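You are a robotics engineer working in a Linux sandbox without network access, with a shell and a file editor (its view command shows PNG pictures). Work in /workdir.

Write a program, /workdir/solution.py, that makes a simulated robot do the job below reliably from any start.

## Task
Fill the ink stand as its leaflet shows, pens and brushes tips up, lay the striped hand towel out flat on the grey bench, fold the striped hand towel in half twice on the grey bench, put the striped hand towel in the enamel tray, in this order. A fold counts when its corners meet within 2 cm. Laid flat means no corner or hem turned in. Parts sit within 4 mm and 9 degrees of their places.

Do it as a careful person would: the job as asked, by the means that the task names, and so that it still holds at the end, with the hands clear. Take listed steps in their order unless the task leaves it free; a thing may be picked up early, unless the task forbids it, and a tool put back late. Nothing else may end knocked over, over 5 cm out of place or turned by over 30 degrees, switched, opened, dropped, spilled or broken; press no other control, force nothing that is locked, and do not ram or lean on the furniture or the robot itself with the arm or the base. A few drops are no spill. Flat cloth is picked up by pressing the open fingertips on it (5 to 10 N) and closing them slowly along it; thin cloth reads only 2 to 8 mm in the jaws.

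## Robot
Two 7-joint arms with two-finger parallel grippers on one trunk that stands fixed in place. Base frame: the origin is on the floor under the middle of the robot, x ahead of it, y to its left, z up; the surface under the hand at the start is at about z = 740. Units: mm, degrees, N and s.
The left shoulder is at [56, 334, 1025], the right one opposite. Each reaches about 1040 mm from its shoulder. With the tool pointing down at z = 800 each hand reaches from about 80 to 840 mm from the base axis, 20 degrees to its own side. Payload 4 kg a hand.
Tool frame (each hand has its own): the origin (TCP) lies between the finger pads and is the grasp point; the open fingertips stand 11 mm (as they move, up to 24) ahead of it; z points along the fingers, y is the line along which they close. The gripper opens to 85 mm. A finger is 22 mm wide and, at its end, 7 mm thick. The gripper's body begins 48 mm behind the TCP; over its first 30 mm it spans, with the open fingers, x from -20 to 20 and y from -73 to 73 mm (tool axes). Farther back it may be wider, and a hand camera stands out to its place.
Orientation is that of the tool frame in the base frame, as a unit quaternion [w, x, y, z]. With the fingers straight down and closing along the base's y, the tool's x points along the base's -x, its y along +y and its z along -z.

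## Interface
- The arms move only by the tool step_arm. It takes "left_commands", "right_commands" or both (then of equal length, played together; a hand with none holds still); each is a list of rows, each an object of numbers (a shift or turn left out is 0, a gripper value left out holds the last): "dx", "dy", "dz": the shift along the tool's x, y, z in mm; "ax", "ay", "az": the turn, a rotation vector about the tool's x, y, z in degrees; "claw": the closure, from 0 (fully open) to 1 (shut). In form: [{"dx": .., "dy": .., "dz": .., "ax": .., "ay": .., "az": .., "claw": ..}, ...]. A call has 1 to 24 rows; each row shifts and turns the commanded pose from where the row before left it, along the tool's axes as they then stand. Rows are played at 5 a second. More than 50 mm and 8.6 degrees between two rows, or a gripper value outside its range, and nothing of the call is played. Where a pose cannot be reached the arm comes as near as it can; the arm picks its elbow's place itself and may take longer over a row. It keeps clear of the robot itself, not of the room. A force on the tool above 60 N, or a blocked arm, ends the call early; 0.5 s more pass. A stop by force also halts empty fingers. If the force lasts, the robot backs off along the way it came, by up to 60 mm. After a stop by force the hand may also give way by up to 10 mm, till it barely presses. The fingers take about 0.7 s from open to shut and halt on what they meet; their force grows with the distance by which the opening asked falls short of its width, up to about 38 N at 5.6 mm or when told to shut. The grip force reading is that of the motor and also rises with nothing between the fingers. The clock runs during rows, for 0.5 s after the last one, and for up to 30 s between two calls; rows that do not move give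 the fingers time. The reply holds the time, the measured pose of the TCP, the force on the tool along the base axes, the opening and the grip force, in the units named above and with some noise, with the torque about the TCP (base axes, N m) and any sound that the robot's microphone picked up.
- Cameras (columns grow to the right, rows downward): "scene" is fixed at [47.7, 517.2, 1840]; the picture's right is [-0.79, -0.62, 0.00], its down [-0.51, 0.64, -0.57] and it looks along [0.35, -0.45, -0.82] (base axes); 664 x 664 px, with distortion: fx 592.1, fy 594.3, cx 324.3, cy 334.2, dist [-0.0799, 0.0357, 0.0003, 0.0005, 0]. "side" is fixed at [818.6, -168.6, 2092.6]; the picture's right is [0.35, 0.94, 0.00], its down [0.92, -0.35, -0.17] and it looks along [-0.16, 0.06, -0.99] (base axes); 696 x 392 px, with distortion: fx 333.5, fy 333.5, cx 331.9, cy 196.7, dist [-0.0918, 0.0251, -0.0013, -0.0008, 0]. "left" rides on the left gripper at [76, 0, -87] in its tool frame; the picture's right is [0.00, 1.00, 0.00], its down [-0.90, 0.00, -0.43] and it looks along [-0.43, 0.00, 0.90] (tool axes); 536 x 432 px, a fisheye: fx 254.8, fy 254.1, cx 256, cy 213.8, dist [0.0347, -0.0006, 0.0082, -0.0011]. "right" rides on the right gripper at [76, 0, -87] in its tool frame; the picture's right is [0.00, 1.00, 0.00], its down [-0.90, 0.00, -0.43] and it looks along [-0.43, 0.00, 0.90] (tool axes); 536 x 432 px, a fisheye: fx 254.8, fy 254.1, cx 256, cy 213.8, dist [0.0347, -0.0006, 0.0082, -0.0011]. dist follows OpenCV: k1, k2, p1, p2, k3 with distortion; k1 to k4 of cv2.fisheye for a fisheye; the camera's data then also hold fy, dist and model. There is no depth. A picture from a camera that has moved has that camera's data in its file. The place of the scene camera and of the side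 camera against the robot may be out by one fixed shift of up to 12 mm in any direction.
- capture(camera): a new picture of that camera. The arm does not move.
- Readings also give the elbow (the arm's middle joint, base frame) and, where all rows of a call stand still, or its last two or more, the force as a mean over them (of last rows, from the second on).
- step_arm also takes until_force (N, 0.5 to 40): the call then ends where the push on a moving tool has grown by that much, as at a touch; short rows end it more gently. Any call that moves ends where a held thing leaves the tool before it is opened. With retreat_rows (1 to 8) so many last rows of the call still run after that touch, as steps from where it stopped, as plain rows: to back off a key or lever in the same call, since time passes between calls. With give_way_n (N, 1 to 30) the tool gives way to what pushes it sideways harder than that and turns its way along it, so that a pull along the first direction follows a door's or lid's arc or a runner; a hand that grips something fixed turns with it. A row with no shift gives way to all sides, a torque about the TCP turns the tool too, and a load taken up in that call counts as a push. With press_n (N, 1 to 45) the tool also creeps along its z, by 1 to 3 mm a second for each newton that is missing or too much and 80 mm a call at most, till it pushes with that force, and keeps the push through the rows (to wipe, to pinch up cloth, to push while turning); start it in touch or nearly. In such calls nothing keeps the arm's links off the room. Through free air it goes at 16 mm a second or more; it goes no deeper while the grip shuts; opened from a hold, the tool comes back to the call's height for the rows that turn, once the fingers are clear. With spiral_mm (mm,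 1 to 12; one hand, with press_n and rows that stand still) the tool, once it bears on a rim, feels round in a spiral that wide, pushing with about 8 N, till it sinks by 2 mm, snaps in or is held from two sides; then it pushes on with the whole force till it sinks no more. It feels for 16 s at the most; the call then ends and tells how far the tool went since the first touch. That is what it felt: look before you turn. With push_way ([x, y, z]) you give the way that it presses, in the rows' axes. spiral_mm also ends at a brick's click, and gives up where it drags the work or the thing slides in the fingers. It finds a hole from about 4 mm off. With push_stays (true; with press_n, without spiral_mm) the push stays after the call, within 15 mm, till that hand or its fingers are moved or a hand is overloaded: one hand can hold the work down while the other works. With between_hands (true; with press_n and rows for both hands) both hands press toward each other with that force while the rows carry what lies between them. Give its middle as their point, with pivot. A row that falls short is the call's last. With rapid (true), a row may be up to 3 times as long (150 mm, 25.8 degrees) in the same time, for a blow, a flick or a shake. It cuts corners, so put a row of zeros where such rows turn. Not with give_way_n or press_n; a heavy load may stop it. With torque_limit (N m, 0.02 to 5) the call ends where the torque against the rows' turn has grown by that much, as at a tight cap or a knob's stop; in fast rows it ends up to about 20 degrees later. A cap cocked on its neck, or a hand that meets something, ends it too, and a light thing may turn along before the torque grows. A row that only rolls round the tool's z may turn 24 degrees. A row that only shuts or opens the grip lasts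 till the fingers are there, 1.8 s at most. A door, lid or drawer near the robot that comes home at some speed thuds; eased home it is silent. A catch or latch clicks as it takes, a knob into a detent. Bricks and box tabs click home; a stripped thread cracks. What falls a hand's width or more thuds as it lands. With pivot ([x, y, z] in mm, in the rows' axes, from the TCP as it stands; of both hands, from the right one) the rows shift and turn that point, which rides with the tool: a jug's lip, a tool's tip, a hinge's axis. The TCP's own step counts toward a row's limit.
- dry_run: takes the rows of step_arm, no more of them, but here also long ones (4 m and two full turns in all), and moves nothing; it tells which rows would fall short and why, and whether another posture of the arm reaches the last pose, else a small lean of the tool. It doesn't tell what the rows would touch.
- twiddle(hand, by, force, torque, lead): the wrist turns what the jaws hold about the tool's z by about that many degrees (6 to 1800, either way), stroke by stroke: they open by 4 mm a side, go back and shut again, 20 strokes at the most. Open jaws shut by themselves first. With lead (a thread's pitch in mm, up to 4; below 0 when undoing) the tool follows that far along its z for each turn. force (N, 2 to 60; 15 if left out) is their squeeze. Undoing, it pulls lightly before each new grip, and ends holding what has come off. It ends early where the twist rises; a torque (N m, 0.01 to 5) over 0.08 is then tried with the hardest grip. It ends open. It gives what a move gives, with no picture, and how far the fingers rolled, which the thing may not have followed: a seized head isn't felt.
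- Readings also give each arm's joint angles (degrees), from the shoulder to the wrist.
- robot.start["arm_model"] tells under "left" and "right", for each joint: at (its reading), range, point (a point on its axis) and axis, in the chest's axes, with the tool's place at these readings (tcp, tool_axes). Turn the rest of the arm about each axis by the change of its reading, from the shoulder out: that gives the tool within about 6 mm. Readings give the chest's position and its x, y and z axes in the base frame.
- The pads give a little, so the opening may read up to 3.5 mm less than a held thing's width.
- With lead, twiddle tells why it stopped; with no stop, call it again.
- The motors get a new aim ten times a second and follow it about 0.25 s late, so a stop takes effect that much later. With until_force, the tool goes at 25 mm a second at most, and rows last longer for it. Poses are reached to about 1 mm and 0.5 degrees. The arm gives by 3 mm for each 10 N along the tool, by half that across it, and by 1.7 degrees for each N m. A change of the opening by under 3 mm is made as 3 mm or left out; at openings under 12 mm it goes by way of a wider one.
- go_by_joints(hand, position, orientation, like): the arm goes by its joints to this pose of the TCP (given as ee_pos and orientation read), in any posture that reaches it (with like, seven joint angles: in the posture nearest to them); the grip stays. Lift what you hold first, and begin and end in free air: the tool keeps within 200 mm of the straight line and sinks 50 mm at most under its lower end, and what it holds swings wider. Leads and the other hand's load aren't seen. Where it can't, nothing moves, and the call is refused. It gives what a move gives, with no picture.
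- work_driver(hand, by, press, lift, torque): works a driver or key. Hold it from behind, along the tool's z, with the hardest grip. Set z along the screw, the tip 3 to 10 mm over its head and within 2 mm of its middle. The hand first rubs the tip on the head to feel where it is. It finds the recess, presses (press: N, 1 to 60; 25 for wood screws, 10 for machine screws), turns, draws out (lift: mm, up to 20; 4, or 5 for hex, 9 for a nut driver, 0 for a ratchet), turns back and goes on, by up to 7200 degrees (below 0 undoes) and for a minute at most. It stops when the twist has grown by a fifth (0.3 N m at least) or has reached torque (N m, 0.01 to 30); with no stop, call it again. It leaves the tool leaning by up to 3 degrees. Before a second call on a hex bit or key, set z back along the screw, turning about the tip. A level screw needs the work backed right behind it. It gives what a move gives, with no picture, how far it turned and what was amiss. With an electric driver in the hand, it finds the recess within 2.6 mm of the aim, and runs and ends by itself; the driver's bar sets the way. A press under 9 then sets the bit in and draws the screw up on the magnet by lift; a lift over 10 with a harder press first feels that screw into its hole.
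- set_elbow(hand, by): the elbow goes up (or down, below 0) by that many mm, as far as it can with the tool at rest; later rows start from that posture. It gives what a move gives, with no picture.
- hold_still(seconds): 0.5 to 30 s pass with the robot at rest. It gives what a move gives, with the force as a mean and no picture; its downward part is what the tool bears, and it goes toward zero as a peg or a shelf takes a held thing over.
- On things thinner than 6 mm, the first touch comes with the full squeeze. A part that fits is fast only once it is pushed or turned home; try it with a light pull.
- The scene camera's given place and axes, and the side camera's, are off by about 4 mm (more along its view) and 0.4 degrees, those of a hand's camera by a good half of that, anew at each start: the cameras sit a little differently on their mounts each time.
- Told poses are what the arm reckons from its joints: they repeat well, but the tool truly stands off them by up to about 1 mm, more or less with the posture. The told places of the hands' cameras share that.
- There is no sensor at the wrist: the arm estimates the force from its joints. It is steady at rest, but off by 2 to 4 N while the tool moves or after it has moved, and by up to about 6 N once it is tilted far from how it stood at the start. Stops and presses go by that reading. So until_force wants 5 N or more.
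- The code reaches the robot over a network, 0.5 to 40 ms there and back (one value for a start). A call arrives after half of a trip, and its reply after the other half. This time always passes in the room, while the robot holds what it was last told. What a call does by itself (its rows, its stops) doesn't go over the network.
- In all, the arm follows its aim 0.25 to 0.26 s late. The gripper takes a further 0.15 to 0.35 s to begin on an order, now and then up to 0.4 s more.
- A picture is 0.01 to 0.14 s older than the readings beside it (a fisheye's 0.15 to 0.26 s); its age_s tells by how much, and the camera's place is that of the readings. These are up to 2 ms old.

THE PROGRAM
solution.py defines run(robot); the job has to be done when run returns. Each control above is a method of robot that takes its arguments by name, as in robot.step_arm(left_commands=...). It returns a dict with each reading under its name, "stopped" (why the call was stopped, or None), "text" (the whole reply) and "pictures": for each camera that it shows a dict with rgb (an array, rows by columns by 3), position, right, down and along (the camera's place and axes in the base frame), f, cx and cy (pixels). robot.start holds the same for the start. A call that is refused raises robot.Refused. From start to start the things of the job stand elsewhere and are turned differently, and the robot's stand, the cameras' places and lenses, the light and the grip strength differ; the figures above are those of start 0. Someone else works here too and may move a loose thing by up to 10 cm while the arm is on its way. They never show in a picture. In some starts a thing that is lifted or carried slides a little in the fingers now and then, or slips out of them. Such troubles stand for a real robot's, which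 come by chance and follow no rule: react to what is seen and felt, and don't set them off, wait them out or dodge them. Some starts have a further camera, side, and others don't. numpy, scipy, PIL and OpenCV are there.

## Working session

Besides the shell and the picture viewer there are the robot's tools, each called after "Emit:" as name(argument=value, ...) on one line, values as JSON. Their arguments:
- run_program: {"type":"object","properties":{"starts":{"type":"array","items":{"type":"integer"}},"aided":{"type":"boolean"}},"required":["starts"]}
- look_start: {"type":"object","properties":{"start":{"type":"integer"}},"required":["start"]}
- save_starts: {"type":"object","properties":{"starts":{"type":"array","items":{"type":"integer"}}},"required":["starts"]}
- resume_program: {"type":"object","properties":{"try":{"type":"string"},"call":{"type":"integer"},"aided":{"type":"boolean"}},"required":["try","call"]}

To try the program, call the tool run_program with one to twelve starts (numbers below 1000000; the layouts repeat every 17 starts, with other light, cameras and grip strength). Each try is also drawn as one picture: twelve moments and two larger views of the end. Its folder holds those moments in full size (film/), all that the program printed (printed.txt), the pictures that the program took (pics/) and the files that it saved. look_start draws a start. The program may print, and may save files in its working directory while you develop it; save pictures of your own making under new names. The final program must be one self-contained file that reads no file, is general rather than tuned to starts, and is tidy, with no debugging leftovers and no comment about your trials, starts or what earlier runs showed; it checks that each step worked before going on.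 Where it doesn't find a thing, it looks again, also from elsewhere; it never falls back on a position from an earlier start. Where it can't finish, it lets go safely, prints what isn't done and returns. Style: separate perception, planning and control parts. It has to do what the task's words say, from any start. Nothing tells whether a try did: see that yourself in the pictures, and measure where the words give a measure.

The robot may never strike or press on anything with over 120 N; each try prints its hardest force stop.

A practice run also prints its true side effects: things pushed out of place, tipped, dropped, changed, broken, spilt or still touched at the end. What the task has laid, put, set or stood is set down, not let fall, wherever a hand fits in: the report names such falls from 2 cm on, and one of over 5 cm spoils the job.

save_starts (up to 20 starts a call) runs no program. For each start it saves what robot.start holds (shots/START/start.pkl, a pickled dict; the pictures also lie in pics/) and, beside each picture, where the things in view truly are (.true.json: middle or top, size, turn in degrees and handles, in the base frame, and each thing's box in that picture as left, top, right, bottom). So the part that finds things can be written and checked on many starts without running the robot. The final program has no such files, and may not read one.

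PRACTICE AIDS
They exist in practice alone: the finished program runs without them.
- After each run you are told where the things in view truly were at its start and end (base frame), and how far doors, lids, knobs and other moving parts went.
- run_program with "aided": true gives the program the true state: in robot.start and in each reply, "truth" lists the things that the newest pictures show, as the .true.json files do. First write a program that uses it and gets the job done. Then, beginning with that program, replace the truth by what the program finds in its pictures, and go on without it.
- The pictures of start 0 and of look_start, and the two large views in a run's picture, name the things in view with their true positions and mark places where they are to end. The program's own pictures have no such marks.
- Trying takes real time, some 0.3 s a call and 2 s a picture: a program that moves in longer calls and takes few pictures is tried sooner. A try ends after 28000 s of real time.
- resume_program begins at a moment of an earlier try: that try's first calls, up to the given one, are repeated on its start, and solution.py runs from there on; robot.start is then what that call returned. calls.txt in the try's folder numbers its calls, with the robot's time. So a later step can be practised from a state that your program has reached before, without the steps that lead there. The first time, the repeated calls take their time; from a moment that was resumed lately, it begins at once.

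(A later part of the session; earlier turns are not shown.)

Emit:
run_program(starts=[11,12,15,28,29,32,45,46,49,62,63,66], aided=true)

```text
start 11: the program ran to its end; ended at 198 s after 103 calls; force stops 0; side effects: studio towel on the floor; picture: runs/058_start11/film.png
truly, at the start (base frame, mm): ink stand middle [573.0, -140.0, 753.0], turned -103.0 degrees; black ink bottle middle [708.0, 122.0, 767.0], turned 176.0 degrees; red ink bottle middle [535.0, 140.0, 776.0], turned -122.0 degrees; blue ink bottle middle [587.0, 68.0, 767.0], turned 63.0 degrees; rinsing pot middle [325.0, 352.0, 766.0], turned -106.0 degrees; green dip pen middle [350.0, 214.0, 764.0], turned 0.0 degrees; orange dip pen middle [264.0, 214.0, 764.0], turned 0.0 degrees; purple ink brush middle [393.0, 214.0, 764.0], turned 0.0 degrees; yellow ink brush middle [307.0, 214.0, 764.0], turned 0.0 degrees; striped hand towel middle [353.0, -84.0, 760.0], its own corners [[292.0, -169.0, 742.0], [297.0, -38.0, 741.0], [370.0, -78.0, 821.0], [424.0, -144.0, 741.0]], 26% lying open; grey bench top [586.0, -116.0, 740.0], turned -90.0 degrees; towel tray top [357.0, -412.0, 744.0], turned -80.0 degrees; pen board middle [396.0, 214.0, 749.0], turned -90.0 degrees; enamel tray middle [357.0, -412.0, 752.0], turned -80.0 degrees; ink stand leaflet middle [799.0, -137.0, 873.0], turned -101.0 degrees
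truly, at the end (base frame, mm): ink stand middle [573.0, -140.0, 753.0], turned -103.0 degrees; black ink bottle middle [708.0, 122.0, 767.0], turned 176.0 degrees; red ink bottle middle [535.0, 140.0, 776.0], turned -122.0 degrees; blue ink bottle middle [587.0, 68.0, 767.0], turned 63.0 degrees; rinsing pot middle [325.0, 352.0, 766.0], turned -106.0 degrees; green dip pen middle [350.0, 214.0, 764.0], turned 0.0 degrees; orange dip pen middle [264.0, 214.0, 764.0], turned 0.0 degrees; purple ink brush middle [393.0, 214.0, 764.0], turned 0.0 degrees; yellow ink brush middle [307.0, 214.0, 764.0], turned 0.0 degrees; striped hand towel middle [198.0, -162.0, 36.0], its own corners [[173.0, -343.0, 6.0], [158.0, -29.0, 75.0], [150.0, -6.0, 47.0], [250.0, -276.0, 1.0]], 32% lying open; grey bench top [586.0, -116.0, 740.0], turned -90.0 degrees; towel tray top [357.0, -412.0, 744.0], turned -80.0 degrees; pen board middle [396.0, 214.0, 749.0], turned -90.0 degrees; enamel tray middle [357.0, -412.0, 752.0], turned -80.0 degrees

start 12: the program ran to its end; ended at 525 s after 242 calls; force stops 0; side effects: studio towel is still touched; picture: runs/058_start12/film.png
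truly, at the start (base frame, mm): ink stand middle [623.0, -165.0, 753.0], turned -69.0 degrees; black ink bottle middle [591.0, 140.0, 776.0], turned 116.0 degrees; red ink bottle middle [540.0, 236.0, 776.0], turned -74.0 degrees; blue ink bottle middle [592.0, -7.0, 767.0], turned -11.0 degrees; rinsing pot middle [654.0, 29.0, 766.0], turned 82.0 degrees; green dip pen middle [400.0, 164.0, 764.0], turned 0.0 degrees; orange dip pen middle [314.0, 164.0, 764.0], turned 0.0 degrees; purple ink brush middle [443.0, 164.0, 764.0], turned 0.0 degrees; yellow ink brush middle [357.0, 164.0, 764.0], turned 0.0 degrees; striped hand towel middle [462.0, -104.0, 760.0], its own corners [[391.0, -171.0, 741.0], [400.0, -34.0, 741.0], [478.0, -16.0, 762.0], [503.0, -235.0, 742.0]], 33% lying open; grey bench top [636.0, -166.0, 740.0], turned -90.0 degrees; towel tray top [419.0, -461.0, 744.0], turned -103.0 degrees; pen board middle [446.0, 164.0, 749.0], turned -90.0 degrees; enamel tray middle [419.0, -461.0, 752.0], turned -103.0 degrees; ink stand leaflet middle [844.0, -142.0, 873.0], turned -94.0 degrees
truly, at the end (base frame, mm): ink stand middle [623.0, -165.0, 753.0], turned -69.0 degrees; black ink bottle middle [591.0, 140.0, 776.0], turned 116.0 degrees; red ink bottle middle [540.0, 236.0, 776.0], turned -74.0 degrees; blue ink bottle middle [592.0, -7.0, 767.0], turned -11.0 degrees; rinsing pot middle [654.0, 29.0, 766.0], turned 82.0 degrees; green dip pen middle [400.0, 164.0, 764.0], turned 0.0 degrees; orange dip pen middle [314.0, 164.0, 764.0], turned 0.0 degrees; purple ink brush middle [443.0, 164.0, 764.0], turned 0.0 degrees; yellow ink brush middle [357.0, 164.0, 764.0], turned 0.0 degrees; striped hand towel middle [364.0, -235.0, 757.0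], its own corners [[379.0, -84.0, 741.0], [395.0, -405.0, 783.0], [388.0, -237.0, 741.0], [377.0, -82.0, 741.0]], 36% lying open; grey bench top [636.0, -166.0, 740.0], turned -90.0 degrees; towel tray top [431.0, -466.0, 744.0], turned -106.0 degrees; enamel tray middle [431.0, -466.0, 752.0], turned -106.0 degrees; pen board middle [446.0, 164.0, 749.0], turned -90.0 degrees

start 15: the program ran to its end; ended at 521 s after 246 calls; force stops 0; side effects: studio towel is still touched; picture: runs/058_start15/film.png
truly, at the start (base frame, mm): ink stand middle [677.0, -92.0, 753.0], turned -103.0 degrees; black ink bottle middle [648.0, 216.0, 776.0], turned -166.0 degrees; red ink bottle middle [654.0, 301.0, 776.0], turned 132.0 degrees; blue ink bottle middle [670.0, 128.0, 767.0], turned 129.0 degrees; rinsing pot middle [595.0, 82.0, 766.0], turned 118.0 degrees; green dip pen middle [452.0, 270.0, 764.0], turned -1.0 degrees; orange dip pen middle [366.0, 270.0, 764.0], turned -1.0 degrees; purple ink brush middle [495.0, 269.0, 764.0], turned -1.0 degrees; yellow ink brush middle [409.0, 270.0, 764.0], turned -1.0 degrees; striped hand towel middle [549.0, -81.0, 761.0], its own corners [[499.0, -171.0, 743.0], [492.0, -28.0, 741.0], [521.0, -72.0, 787.0], [620.0, -167.0, 778.0]], 26% lying open; grey bench top [686.0, -66.0, 740.0], turned -90.0 degrees; towel tray top [484.0, -349.0, 744.0], turned -89.0 degrees; pen board middle [498.0, 269.0, 749.0], turned -91.0 degrees; enamel tray middle [484.0, -349.0, 752.0], turned -89.0 degrees
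truly, at the end (base frame, mm): ink stand middle [677.0, -92.0, 753.0], turned -103.0 degrees; black ink bottle middle [648.0, 216.0, 776.0], turned -166.0 degrees; red ink bottle middle [654.0, 301.0, 776.0], turned 132.0 degrees; blue ink bottle middle [670.0, 128.0, 767.0], turned 129.0 degrees; rinsing pot middle [609.0, 80.0, 766.0], turned 118.0 degrees; green dip pen middle [452.0, 270.0, 764.0], turned -1.0 degrees; orange dip pen middle [366.0, 270.0, 764.0], turned -1.0 degrees; purple ink brush middle [495.0, 269.0, 764.0], turned -1.0 degrees; yellow ink brush middle [409.0, 270.0, 764.0], turned -1.0 degrees; striped hand towel middle [399.0, 18.0, 794.0], its own corners [[455.0, 174.0, 741.0], [487.0, -70.0, 748.0], [390.0, -198.0, 835.0], [391.0, 111.0, 836.0]], 24% lying open; grey bench top [686.0, -66.0, 740.0], turned -90.0 degrees; towel tray top [484.0, -349.0, 744.0], turned -89.0 degrees; enamel tray middle [484.0, -349.0, 752.0], turned -89.0 degrees; pen board middle [498.0, 269.0, 749.0], turned -91.0 degrees

start 28: the program ran to its end; ended at 431 s after 206 calls; force stops 0; side effects: studio towel is still touched; picture: runs/058_start28/film.png
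truly, at the start (base frame, mm): ink stand middle [573.0, -140.0, 753.0], turned -103.0 degrees; black ink bottle middle [708.0, 122.0, 767.0], turned 176.0 degrees; red ink bottle middle [535.0, 140.0, 776.0], turned -122.0 degrees; blue ink bottle middle [587.0, 68.0, 767.0], turned 63.0 degrees; rinsing pot middle [325.0, 352.0, 766.0], turned -106.0 degrees; green dip pen middle [350.0, 214.0, 764.0], turned 0.0 degrees; orange dip pen middle [264.0, 214.0, 764.0], turned 0.0 degrees; purple ink brush middle [393.0, 214.0, 764.0], turned 0.0 degrees; yellow ink brush middle [307.0, 214.0, 764.0], turned 0.0 degrees; striped hand towel middle [353.0, -84.0, 760.0], its own corners [[292.0, -169.0, 742.0], [297.0, -38.0, 741.0], [370.0, -78.0, 821.0], [424.0, -144.0, 741.0]], 26% lying open; grey bench top [586.0, -116.0, 740.0], turned -90.0 degrees; towel tray top [357.0, -412.0, 744.0], turned -80.0 degrees; ink stand leaflet middle [799.0, -137.0, 873.0], turned -101.0 degrees; pen board middle [396.0, 214.0, 749.0], turned -90.0 degrees
truly, at the end (base frame, mm): ink stand middle [573.0, -140.0, 753.0], turned -103.0 degrees; black ink bottle middle [708.0, 122.0, 767.0], turned 176.0 degrees; red ink bottle middle [535.0, 140.0, 776.0], turned -122.0 degrees; blue ink bottle middle [587.0, 68.0, 767.0], turned 63.0 degrees; rinsing pot middle [325.0, 352.0, 766.0], turned -106.0 degrees; green dip pen middle [350.0, 214.0, 764.0], turned 0.0 degrees; orange dip pen middle [264.0, 214.0, 764.0], turned 0.0 degrees; purple ink brush middle [393.0, 214.0, 764.0], turned 0.0 degrees; yellow ink brush middle [307.0, 214.0, 764.0], turned 0.0 degrees; striped hand towel middle [413.0, -98.0, 747.0], its own corners [[276.0, -252.0, 741.0], [340.0, 96.0, 741.0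], [494.0, 59.0, 741.0], [437.0, -279.0, 766.0]], 70% lying open; grey bench top [586.0, -116.0, 740.0], turned -90.0 degrees; towel tray top [357.0, -412.0, 744.0], turned -80.0 degrees; enamel tray middle [357.0, -412.0, 752.0], turned -80.0 degrees; pen board middle [396.0, 214.0, 749.0], turned -90.0 degrees; ink stand leaflet middle [799.0, -137.0, 873.0], turned -101.0 degrees
solution.py:1018: RuntimeWarning: invalid value encountered in scalar divide
  height = float(np.clip((best.point - corner.point) @ (slopes[0] - slopes[1]) / np.sum((slopes[0] - slopes[1]) ** 2), 0.0, 60.0))

start 29: the program ran to its end; ended at 260 s after 117 calls; force stops 0; side effects: none; picture: runs/058_start29/film.png
truly, at the start (base frame, mm): ink stand middle [623.0, -165.0, 753.0], turned -69.0 degrees; black ink bottle middle [591.0, 140.0, 776.0], turned 116.0 degrees; red ink bottle middle [540.0, 236.0, 776.0], turned -74.0 degrees; blue ink bottle middle [592.0, -7.0, 767.0], turned -11.0 degrees; rinsing pot middle [654.0, 29.0, 766.0], turned 82.0 degrees; green dip pen middle [400.0, 164.0, 764.0], turned 0.0 degrees; orange dip pen middle [314.0, 164.0, 764.0], turned 0.0 degrees; purple ink brush middle [443.0, 164.0, 764.0], turned 0.0 degrees; yellow ink brush middle [357.0, 164.0, 764.0], turned 0.0 degrees; striped hand towel middle [462.0, -104.0, 760.0], its own corners [[391.0, -171.0, 741.0], [400.0, -34.0, 741.0], [478.0, -16.0, 762.0], [504.0, -235.0, 742.0]], 33% lying open; grey bench top [636.0, -166.0, 740.0], turned -90.0 degrees; towel tray top [420.0, -460.0, 744.0], turned -103.0 degrees; pen board middle [446.0, 164.0, 749.0], turned -90.0 degrees
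truly, at the end (base frame, mm): ink stand middle [623.0, -165.0, 753.0], turned -69.0 degrees; black ink bottle middle [591.0, 140.0, 776.0], turned 116.0 degrees; red ink bottle middle [540.0, 236.0, 776.0], turned -74.0 degrees; blue ink bottle middle [592.0, -7.0, 767.0], turned -11.0 degrees; rinsing pot middle [654.0, 29.0, 766.0], turned 82.0 degrees; green dip pen middle [400.0, 164.0, 764.0], turned 0.0 degrees; orange dip pen middle [314.0, 164.0, 764.0], turned 0.0 degrees; purple ink brush middle [443.0, 164.0, 764.0], turned 0.0 degrees; yellow ink brush middle [357.0, 164.0, 764.0], turned 0.0 degrees; striped hand towel middle [413.0, -471.0, 757.0], its own corners [[368.0, -385.0, 750.0], [365.0, -387.0, 747.0], [368.0, -383.0, 746.0], [379.0, -387.0, 745.0]], 22% lying open; grey bench top [636.0, -166.0, 740.0], turned -90.0 degrees; towel tray top [420.0, -461.0, 744.0], turned -103.0 degrees; enamel tray middle [420.0, -461.0, 752.0], turned -103.0 degrees

start 32: the program ran to its end; ended at 521 s after 242 calls; force stops 0; side effects: studio towel is still touched; picture: runs/058_start32/film.png
truly, at the start (base frame, mm): ink stand middle [677.0, -92.0, 753.0], turned -103.0 degrees; black ink bottle middle [648.0, 216.0, 776.0], turned -166.0 degrees; red ink bottle middle [654.0, 301.0, 776.0], turned 132.0 degrees; blue ink bottle middle [670.0, 128.0, 767.0], turned 129.0 degrees; rinsing pot middle [595.0, 82.0, 766.0], turned 118.0 degrees; green dip pen middle [452.0, 270.0, 764.0], turned -1.0 degrees; orange dip pen middle [366.0, 270.0, 764.0], turned -1.0 degrees; purple ink brush middle [495.0, 269.0, 764.0], turned -1.0 degrees; yellow ink brush middle [409.0, 270.0, 764.0], turned -1.0 degrees; striped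 hand towel middle [549.0, -81.0, 761.0], its own corners [[499.0, -171.0, 743.0], [492.0, -28.0, 741.0], [521.0, -72.0, 787.0], [620.0, -167.0, 778.0]], 26% lying open; grey bench top [686.0, -66.0, 740.0], turned -90.0 degrees; towel tray top [484.0, -349.0, 744.0], turned -89.0 degrees; pen board middle [498.0, 269.0, 749.0], turned -91.0 degrees; enamel tray middle [484.0, -349.0, 752.0], turned -89.0 degrees
truly, at the end (base frame, mm): ink stand middle [677.0, -92.0, 753.0], turned -103.0 degrees; black ink bottle middle [648.0, 216.0, 776.0], turned -166.0 degrees; red ink bottle middle [653.0, 301.0, 776.0], turned 132.0 degrees; blue ink bottle middle [670.0, 128.0, 767.0], turned 129.0 degrees; rinsing pot middle [607.0, 81.0, 766.0], turned 115.0 degrees; green dip pen middle [452.0, 270.0, 764.0], turned -1.0 degrees; orange dip pen middle [366.0, 271.0, 764.0], turned -1.0 degrees; purple ink brush middle [495.0, 270.0, 764.0], turned -1.0 degrees; yellow ink brush middle [409.0, 270.0, 764.0], turned -1.0 degrees; striped hand towel middle [443.0, -153.0, 758.0], its own corners [[366.0, -7.0, 741.0], [482.0, -253.0, 750.0], [515.0, -191.0, 741.0], [531.0, -24.0, 741.0]], 41% lying open; grey bench top [686.0, -66.0, 740.0], turned -90.0 degrees; towel tray top [484.0, -349.0, 744.0], turned -89.0 degrees; enamel tray middle [484.0, -349.0, 752.0], turned -89.0 degrees; pen board middle [498.0, 270.0, 749.0], turned -91.0 degrees

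start 45: the program ran to its end; ended at 520 s after 239 calls; force stops 0; side effects: studio towel is still touched; picture: runs/058_start45/film.png
truly, at the start (base frame, mm): ink stand middle [573.0, -140.0, 753.0], turned -103.0 degrees; black ink bottle middle [708.0, 122.0, 767.0], turned 176.0 degrees; red ink bottle middle [535.0, 140.0, 776.0], turned -122.0 degrees; blue ink bottle middle [587.0, 68.0, 767.0], turned 63.0 degrees; rinsing pot middle [325.0, 352.0, 766.0], turned -106.0 degrees; green dip pen middle [350.0, 214.0, 764.0], turned 0.0 degrees; orange dip pen middle [264.0, 214.0, 764.0], turned 0.0 degrees; purple ink brush middle [393.0, 214.0, 764.0], turned 0.0 degrees; yellow ink brush middle [307.0, 214.0, 764.0], turned 0.0 degrees; striped hand towel middle [353.0, -84.0, 760.0], its own corners [[292.0, -169.0, 742.0], [297.0, -38.0, 741.0], [370.0, -78.0, 821.0], [424.0, -144.0, 741.0]], 26% lying open; grey bench top [586.0, -116.0, 740.0], turned -90.0 degrees; towel tray top [357.0, -412.0, 744.0], turned -80.0 degrees; pen board middle [396.0, 214.0, 749.0], turned -90.0 degrees; ink stand leaflet middle [799.0, -137.0, 873.0], turned -101.0 degrees
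truly, at the end (base frame, mm): ink stand middle [573.0, -140.0, 753.0], turned -103.0 degrees; black ink bottle middle [708.0, 122.0, 767.0], turned 176.0 degrees; red ink bottle middle [535.0, 140.0, 776.0], turned -122.0 degrees; blue ink bottle middle [587.0, 68.0, 767.0], turned 63.0 degrees; rinsing pot middle [325.0, 352.0, 766.0], turned -106.0 degrees; green dip pen middle [350.0, 214.0, 764.0], turned 0.0 degrees; orange dip pen middle [264.0, 214.0, 764.0], turned 0.0 degrees; purple ink brush middle [393.0, 214.0, 764.0], turned 0.0 degrees; yellow ink brush middle [307.0, 214.0, 764.0], turned 0.0 degrees; striped hand towel middle [353.0, -212.0, 758.0], its own corners [[409.0, -211.0, 759.0], [335.0, -103.0, 741.0], [394.0, -70.0, 741.0], [370.0, -355.0, 754.0]], 29% lying open; grey bench top [586.0, -116.0, 740.0], turned -90.0 degrees; towel tray top [357.0, -412.0, 744.0], turned -80.0 degrees; enamel tray middle [357.0, -412.0, 752.0], turned -80.0 degrees; pen board middle [396.0, 214.0, 749.0], turned -90.0 degrees; ink stand leaflet middle [799.0, -137.0, 873.0], turned -101.0 degrees

start 46: the program ran to its end; ended at 520 s after 233 calls; force stops 0; side effects: studio towel is still touched; picture: runs/058_start46/film.png
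truly, at the start (base frame, mm): ink stand middle [623.0, -165.0, 753.0], turned -69.0 degrees; black ink bottle middle [591.0, 140.0, 776.0], turned 116.0 degrees; red ink bottle middle [540.0, 236.0, 776.0], turned -74.0 degrees; blue ink bottle middle [592.0, -7.0, 767.0], turned -11.0 degrees; rinsing pot middle [654.0, 29.0, 766.0], turned 82.0 degrees; green dip pen middle [400.0, 164.0, 764.0], turned 0.0 degrees; orange dip pen middle [314.0, 164.0, 764.0], turned 0.0 degrees; purple ink brush middle [443.0, 164.0, 764.0], turned 0.0 degrees; yellow ink brush middle [357.0, 164.0, 764.0], turned 0.0 degrees; striped hand towel middle [462.0, -104.0, 760.0], its own corners [[391.0, -171.0, 741.0], [400.0, -34.0, 741.0], [478.0, -16.0, 762.0], [503.0, -235.0, 742.0]], 33% lying open; grey bench top [636.0, -166.0, 740.0], turned -90.0 degrees; towel tray top [419.0, -461.0, 744.0], turned -103.0 degrees; pen board middle [446.0, 164.0, 749.0], turned -90.0 degrees; ink stand leaflet middle [844.0, -142.0, 873.0], turned -94.0 degrees; enamel tray middle [419.0, -461.0, 752.0], turned -103.0 degrees
truly, at the end (base frame, mm): ink stand middle [623.0, -165.0, 753.0], turned -69.0 degrees; black ink bottle middle [591.0, 140.0, 776.0], turned 116.0 degrees; red ink bottle middle [540.0, 236.0, 776.0], turned -74.0 degrees; blue ink bottle middle [592.0, -7.0, 767.0], turned -11.0 degrees; rinsing pot middle [654.0, 29.0, 766.0], turned 82.0 degrees; green dip pen middle [400.0, 164.0, 764.0], turned 0.0 degrees; orange dip pen middle [314.0, 164.0, 764.0], turned 0.0 degrees; purple ink brush middle [443.0, 164.0, 764.0], turned 0.0 degrees; yellow ink brush middle [357.0, 164.0, 764.0], turned 0.0 degrees; striped hand towel middle [370.0, -134.0, 989.0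], its own corners [[356.0, 25.0, 1016.0], [396.0, -295.0, 922.0], [393.0, -263.0, 926.0], [369.0, 31.0, 1007.0]], 17% lying open; grey bench top [636.0, -166.0, 740.0], turned -90.0 degrees; towel tray top [419.0, -461.0, 744.0], turned -103.0 degrees; pen board middle [446.0, 164.0, 749.0], turned -90.0 degrees; enamel tray middle [419.0, -461.0, 752.0], turned -103.0 degrees

start 49: the program ran to its end; ended at 525 s after 247 calls; force stops 0; side effects: studio towel is still touched; picture: runs/058_start49/film.png
truly, at the start (base frame, mm): ink stand middle [677.0, -92.0, 753.0], turned -103.0 degrees; black ink bottle middle [648.0, 216.0, 776.0], turned -166.0 degrees; red ink bottle middle [654.0, 301.0, 776.0], turned 132.0 degrees; blue ink bottle middle [670.0, 128.0, 767.0], turned 129.0 degrees; rinsing pot middle [595.0, 82.0, 766.0], turned 118.0 degrees; green dip pen middle [452.0, 270.0, 764.0], turned -1.0 degrees; orange dip pen middle [366.0, 270.0, 764.0], turned -1.0 degrees; purple ink brush middle [495.0, 269.0, 764.0], turned -1.0 degrees; yellow ink brush middle [409.0, 270.0, 764.0], turned -1.0 degrees; striped hand towel middle [549.0, -81.0, 761.0], its own corners [[499.0, -171.0, 743.0], [492.0, -28.0, 741.0], [521.0, -72.0, 787.0], [620.0, -167.0, 778.0]], 26% lying open; grey bench top [686.0, -66.0, 740.0], turned -90.0 degrees; towel tray top [484.0, -349.0, 744.0], turned -89.0 degrees; pen board middle [498.0, 269.0, 749.0], turned -91.0 degrees; enamel tray middle [484.0, -349.0, 752.0], turned -89.0 degrees
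truly, at the end (base frame, mm): ink stand middle [677.0, -92.0, 753.0], turned -103.0 degrees; black ink bottle middle [648.0, 216.0, 776.0], turned -166.0 degrees; red ink bottle middle [654.0, 301.0, 776.0], turned 132.0 degrees; blue ink bottle middle [670.0, 128.0, 767.0], turned 129.0 degrees; rinsing pot middle [595.0, 82.0, 766.0], turned 118.0 degrees; green dip pen middle [452.0, 270.0, 764.0], turned -1.0 degrees; orange dip pen middle [366.0, 270.0, 764.0], turned -1.0 degrees; purple ink brush middle [495.0, 269.0, 764.0], turned -1.0 degrees; yellow ink brush middle [409.0, 270.0, 764.0], turned -1.0 degrees; striped hand towel middle [441.0, -16.0, 840.0], its own corners [[438.0, -220.0, 897.0], [446.0, 93.0, 872.0], [432.0, 181.0, 770.0], [460.0, -112.0, 751.0]], 18% lying open; grey bench top [686.0, -66.0, 740.0], turned -90.0 degrees; towel tray top [484.0, -349.0, 744.0], turned -89.0 degrees; enamel tray middle [484.0, -349.0, 752.0], turned -89.0 degrees; pen board middle [498.0, 269.0, 749.0], turned -91.0 degrees

start 62: the program ran to its end; ended at 421 s after 190 calls; force stops 0; side effects: none; picture: runs/058_start62/film.png
truly, at the start (base frame, mm): ink stand middle [573.0, -139.0, 753.0], turned -103.0 degrees; black ink bottle middle [708.0, 122.0, 767.0], turned 176.0 degrees; red ink bottle middle [535.0, 140.0, 776.0], turned -122.0 degrees; blue ink bottle middle [587.0, 68.0, 767.0], turned 63.0 degrees; rinsing pot middle [325.0, 352.0, 766.0], turned -106.0 degrees; green dip pen middle [350.0, 214.0, 764.0], turned 0.0 degrees; orange dip pen middle [264.0, 214.0, 764.0], turned 0.0 degrees; purple ink brush middle [393.0, 214.0, 764.0], turned 0.0 degrees; yellow ink brush middle [307.0, 214.0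, 764.0], turned 0.0 degrees; striped hand towel middle [353.0, -84.0, 760.0], its own corners [[292.0, -168.0, 742.0], [297.0, -37.0, 741.0], [370.0, -78.0, 821.0], [424.0, -144.0, 741.0]], 26% lying open; grey bench top [586.0, -116.0, 740.0], turned -90.0 degrees; towel tray top [357.0, -412.0, 744.0], turned -80.0 degrees; pen board middle [396.0, 214.0, 749.0], turned -90.0 degrees; ink stand leaflet middle [799.0, -136.0, 873.0], turned -101.0 degrees; enamel tray middle [357.0, -412.0, 752.0], turned -80.0 degrees
truly, at the end (base frame, mm): ink stand middle [573.0, -139.0, 753.0], turned -103.0 degrees; black ink bottle middle [708.0, 122.0, 767.0], turned 176.0 degrees; red ink bottle middle [535.0, 140.0, 776.0], turned -122.0 degrees; blue ink bottle middle [587.0, 68.0, 767.0], turned 63.0 degrees; rinsing pot middle [325.0, 352.0, 766.0], turned -106.0 degrees; green dip pen middle [350.0, 214.0, 764.0], turned 0.0 degrees; orange dip pen middle [264.0, 214.0, 764.0], turned 0.0 degrees; purple ink brush middle [393.0, 214.0, 764.0], turned 0.0 degrees; yellow ink brush middle [307.0, 214.0, 764.0], turned 0.0 degrees; striped hand towel middle [395.0, -420.0, 752.0], its own corners [[327.0, -348.0, 745.0], [335.0, -345.0, 745.0], [342.0, -336.0, 752.0], [326.0, -343.0, 746.0]], 23% lying open; grey bench top [586.0, -116.0, 740.0], turned -90.0 degrees; towel tray top [357.0, -415.0, 744.0], turned -80.0 degrees; enamel tray middle [357.0, -415.0, 752.0], turned -80.0 degrees; pen board middle [396.0, 214.0, 749.0], turned -90.0 degrees

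start 63: the program ran to its end; ended at 425 s after 198 calls; force stops 0; side effects: none; picture: runs/058_start63/film.png
truly, at the start (base frame, mm): ink stand middle [623.0, -165.0, 753.0], turned -69.0 degrees; black ink bottle middle [591.0, 140.0, 776.0], turned 116.0 degrees; red ink bottle middle [540.0, 236.0, 776.0], turned -74.0 degrees; blue ink bottle middle [592.0, -7.0, 767.0], turned -11.0 degrees; rinsing pot middle [654.0, 29.0, 766.0], turned 82.0 degrees; green dip pen middle [400.0, 164.0, 764.0], turned 0.0 degrees; orange dip pen middle [314.0, 164.0, 764.0], turned 0.0 degrees; purple ink brush middle [443.0, 164.0, 764.0], turned 0.0 degrees; yellow ink brush middle [357.0, 164.0, 764.0], turned 0.0 degrees; striped hand towel middle [462.0, -104.0, 760.0], its own corners [[391.0, -171.0, 741.0], [400.0, -34.0, 741.0], [478.0, -16.0, 762.0], [504.0, -235.0, 742.0]], 33% lying open; grey bench top [636.0, -166.0, 740.0], turned -90.0 degrees; towel tray top [420.0, -460.0, 744.0], turned -103.0 degrees; pen board middle [446.0, 164.0, 749.0], turned -90.0 degrees; enamel tray middle [420.0, -460.0, 752.0], turned -103.0 degrees; ink stand leaflet middle [844.0, -142.0, 873.0], turned -94.0 degrees
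truly, at the end (base frame, mm): ink stand middle [623.0, -165.0, 753.0], turned -69.0 degrees; black ink bottle middle [591.0, 140.0, 776.0], turned 116.0 degrees; red ink bottle middle [540.0, 236.0, 776.0], turned -74.0 degrees; blue ink bottle middle [592.0, -7.0, 767.0], turned -11.0 degrees; rinsing pot middle [654.0, 29.0, 766.0], turned 82.0 degrees; green dip pen middle [400.0, 164.0, 764.0], turned 0.0 degrees; orange dip pen middle [314.0, 164.0, 764.0], turned 0.0 degrees; purple ink brush middle [443.0, 164.0, 764.0], turned 0.0 degrees; yellow ink brush middle [357.0, 164.0, 764.0], turned 0.0 degrees; striped hand towel middle [422.0, -465.0, 754.0], its own corners [[413.0, -365.0, 759.0], [406.0, -368.0, 756.0], [404.0, -366.0, 759.0], [403.0, -371.0, 759.0]], 23% lying open; grey bench top [636.0, -166.0, 740.0], turned -90.0 degrees; towel tray top [420.0, -461.0, 744.0], turned -103.0 degrees; enamel tray middle [420.0, -461.0, 752.0], turned -103.0 degrees

start 66: the program ran to its end; ended at 433 s after 213 calls; force stops 0; side effects: studio towel on the floor; picture: runs/058_start66/film.png
truly, at the start (base frame, mm): ink stand middle [677.0, -92.0, 753.0], turned -103.0 degrees; black ink bottle middle [648.0, 216.0, 776.0], turned -166.0 degrees; red ink bottle middle [654.0, 301.0, 776.0], turned 132.0 degrees; blue ink bottle middle [670.0, 128.0, 767.0], turned 129.0 degrees; rinsing pot middle [595.0, 82.0, 766.0], turned 118.0 degrees; green dip pen middle [452.0, 270.0, 764.0], turned -1.0 degrees; orange dip pen middle [366.0, 270.0, 764.0], turned -1.0 degrees; purple ink brush middle [495.0, 269.0, 764.0], turned -1.0 degrees; yellow ink brush middle [409.0, 270.0, 764.0], turned -1.0 degrees; striped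 hand towel middle [549.0, -81.0, 761.0], its own corners [[499.0, -171.0, 743.0], [492.0, -28.0, 741.0], [521.0, -72.0, 787.0], [620.0, -167.0, 778.0]], 26% lying open; grey bench top [686.0, -66.0, 740.0], turned -90.0 degrees; towel tray top [484.0, -349.0, 744.0], turned -89.0 degrees; pen board middle [498.0, 269.0, 749.0], turned -91.0 degrees
truly, at the end (base frame, mm): ink stand middle [677.0, -92.0, 753.0], turned -103.0 degrees; black ink bottle middle [648.0, 216.0, 776.0], turned -166.0 degrees; red ink bottle middle [654.0, 301.0, 776.0], turned 132.0 degrees; blue ink bottle middle [670.0, 128.0, 767.0], turned 129.0 degrees; rinsing pot middle [610.0, 80.0, 766.0], turned 118.0 degrees; green dip pen middle [452.0, 270.0, 764.0], turned -1.0 degrees; orange dip pen middle [366.0, 270.0, 764.0], turned -1.0 degrees; purple ink brush middle [495.0, 269.0, 764.0], turned -1.0 degrees; yellow ink brush middle [409.0, 270.0, 764.0], turned -1.0 degrees; striped hand towel middle [271.0, 11.0, 20.0], its own corners [[308.0, -145.0, 1.0], [119.0, 96.0, 47.0], [295.0, 206.0, 1.0], [392.0, -38.0, 1.0]], 62% lying open; grey bench top [686.0, -66.0, 740.0], turned -90.0 degrees; towel tray top [484.0, -349.0, 744.0], turned -89.0 degrees; pen board middle [498.0, 269.0, 749.0], turned -91.0 degrees; enamel tray middle [484.0, -349.0, 752.0], turned -89.0 degrees
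```

```bash
cd /workdir; ls src; wc -l src/*.py; cat tw.sh; W=130 ./tw.sh 058_start11
```

```text
a_head.py
b1_view.py
b2_things.py
b3_scene.py
b4_towel.py
c0_arm.py
c1_plan.py
c2_towel.py
cam.py
d_hands.py
e1_work.py
e2_stand.py
e3_towel.py
e4_job.py
kin.py
old
x1.py
x2.py
x3.py
x4.py
x5.py
x6.py
x7.py
x8.py
x9.py
y1.py
y2.py
y3.py
y4.py
y5.py
y6.py
z_log.py
   102 src/a_head.py
   202 src/b1_view.py
   435 src/b2_things.py
   113 src/b3_scene.py
   257 src/b4_towel.py
   128 src/c0_arm.py
   313 src/c1_plan.py
   277 src/c2_towel.py
    20 src/cam.py
   106 src/d_hands.py
   120 src/e1_work.py
   281 src/e2_stand.py
   424 src/e3_towel.py
    27 src/e4_job.py
    15 src/kin.py
    36 src/x1.py
    21 src/x2.py
    30 src/x3.py
    24 src/x4.py
    23 src/x5.py
    25 src/x6.py
    25 src/x7.py
    35 src/x8.py
    27 src/x9.py
    29 src/y1.py
     9 src/y2.py
     6 src/y3.py
    14 src/y4.py
    27 src/y5.py
    10 src/y6.py
   100 src/z_log.py
  3261 total
#!/bin/bash
# compact towel summary
grep -a '^\* #\|^\* [A-Z]\|^\* again' runs/$1/log.txt | grep -av 'shaken\|open None' | sed -e 's/^\* //' -e 's/ | open \([0-9.]*\) top \([0-9]*\)/ o\1 T\2/' -e 's/inspect \(.\)[a-z]* area [0-9.]*/in\1/' -e "s/[{}'()]//g" -e 's/, None//g' -e 's/  */ /g' -e 's/\[ /[/g' -e 's/FALSE/X/g' -e 's/ [CS]0\.4[0-9] h[0-9]* f[0-9]* [cX][0-9:]*//g' -e 's/\(took.*\) o[0-9.]* T.*/\1/' -e 's/\(stretched [0-9]*\).*/\1/' -e 's/\(trail .\)[a-z]* area [0-9.]*/\1/' -e 's/\(trail.*\) o[0-9.]* T.*/\1/' -e 's/\(open \[.*\) o[0-9.]* T.*/\1/' -e 's/\(fold plan.*\) meet.*/\1/' | cut -c1-${W:-170}
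#16 t24 inr S0.90 h5 f28 c0:4 C0.61 h14 f44 X o0.26 T81 z [2 1 81 1]
#22 t38 took right: 2.5, 28.0, 1.0 r->c0:11
#31 t58 inl C1.00 h5 f78 X o0.43 T74 z [72 1 1 1]
#38 t74 took left: 4.0, 78.0, -1.0 l->c2:16
#41 t81 stretched 399
#52 t99 inl S0.58 h10 f78 c3:8 o0.46 T47 z [47 12 1 14]
#61 t113 inr S0.56 h13 f78 c3:10 o0.46 T40 z [40 12 1 14]
#68 t127 took right: 2.5, 78.0, 1.0 r->c3:17
#77 t147 inl C0.94 h13 f50 X o0.38 T78 z [1 11 4 48]
#83 t165 took left: 3.2, 50.0, 1.0 l->c2:13
#86 t172 stretched 342
#91 t181 trail l True [100, 109, 117]
#93 t182 trail r True [149, 140, 129]
#96 t187 released x [-21 -36 -44 56] o0.32 T-655 z [-734 -665 -693 -739]
CRASH Traceback most recent call last:
```

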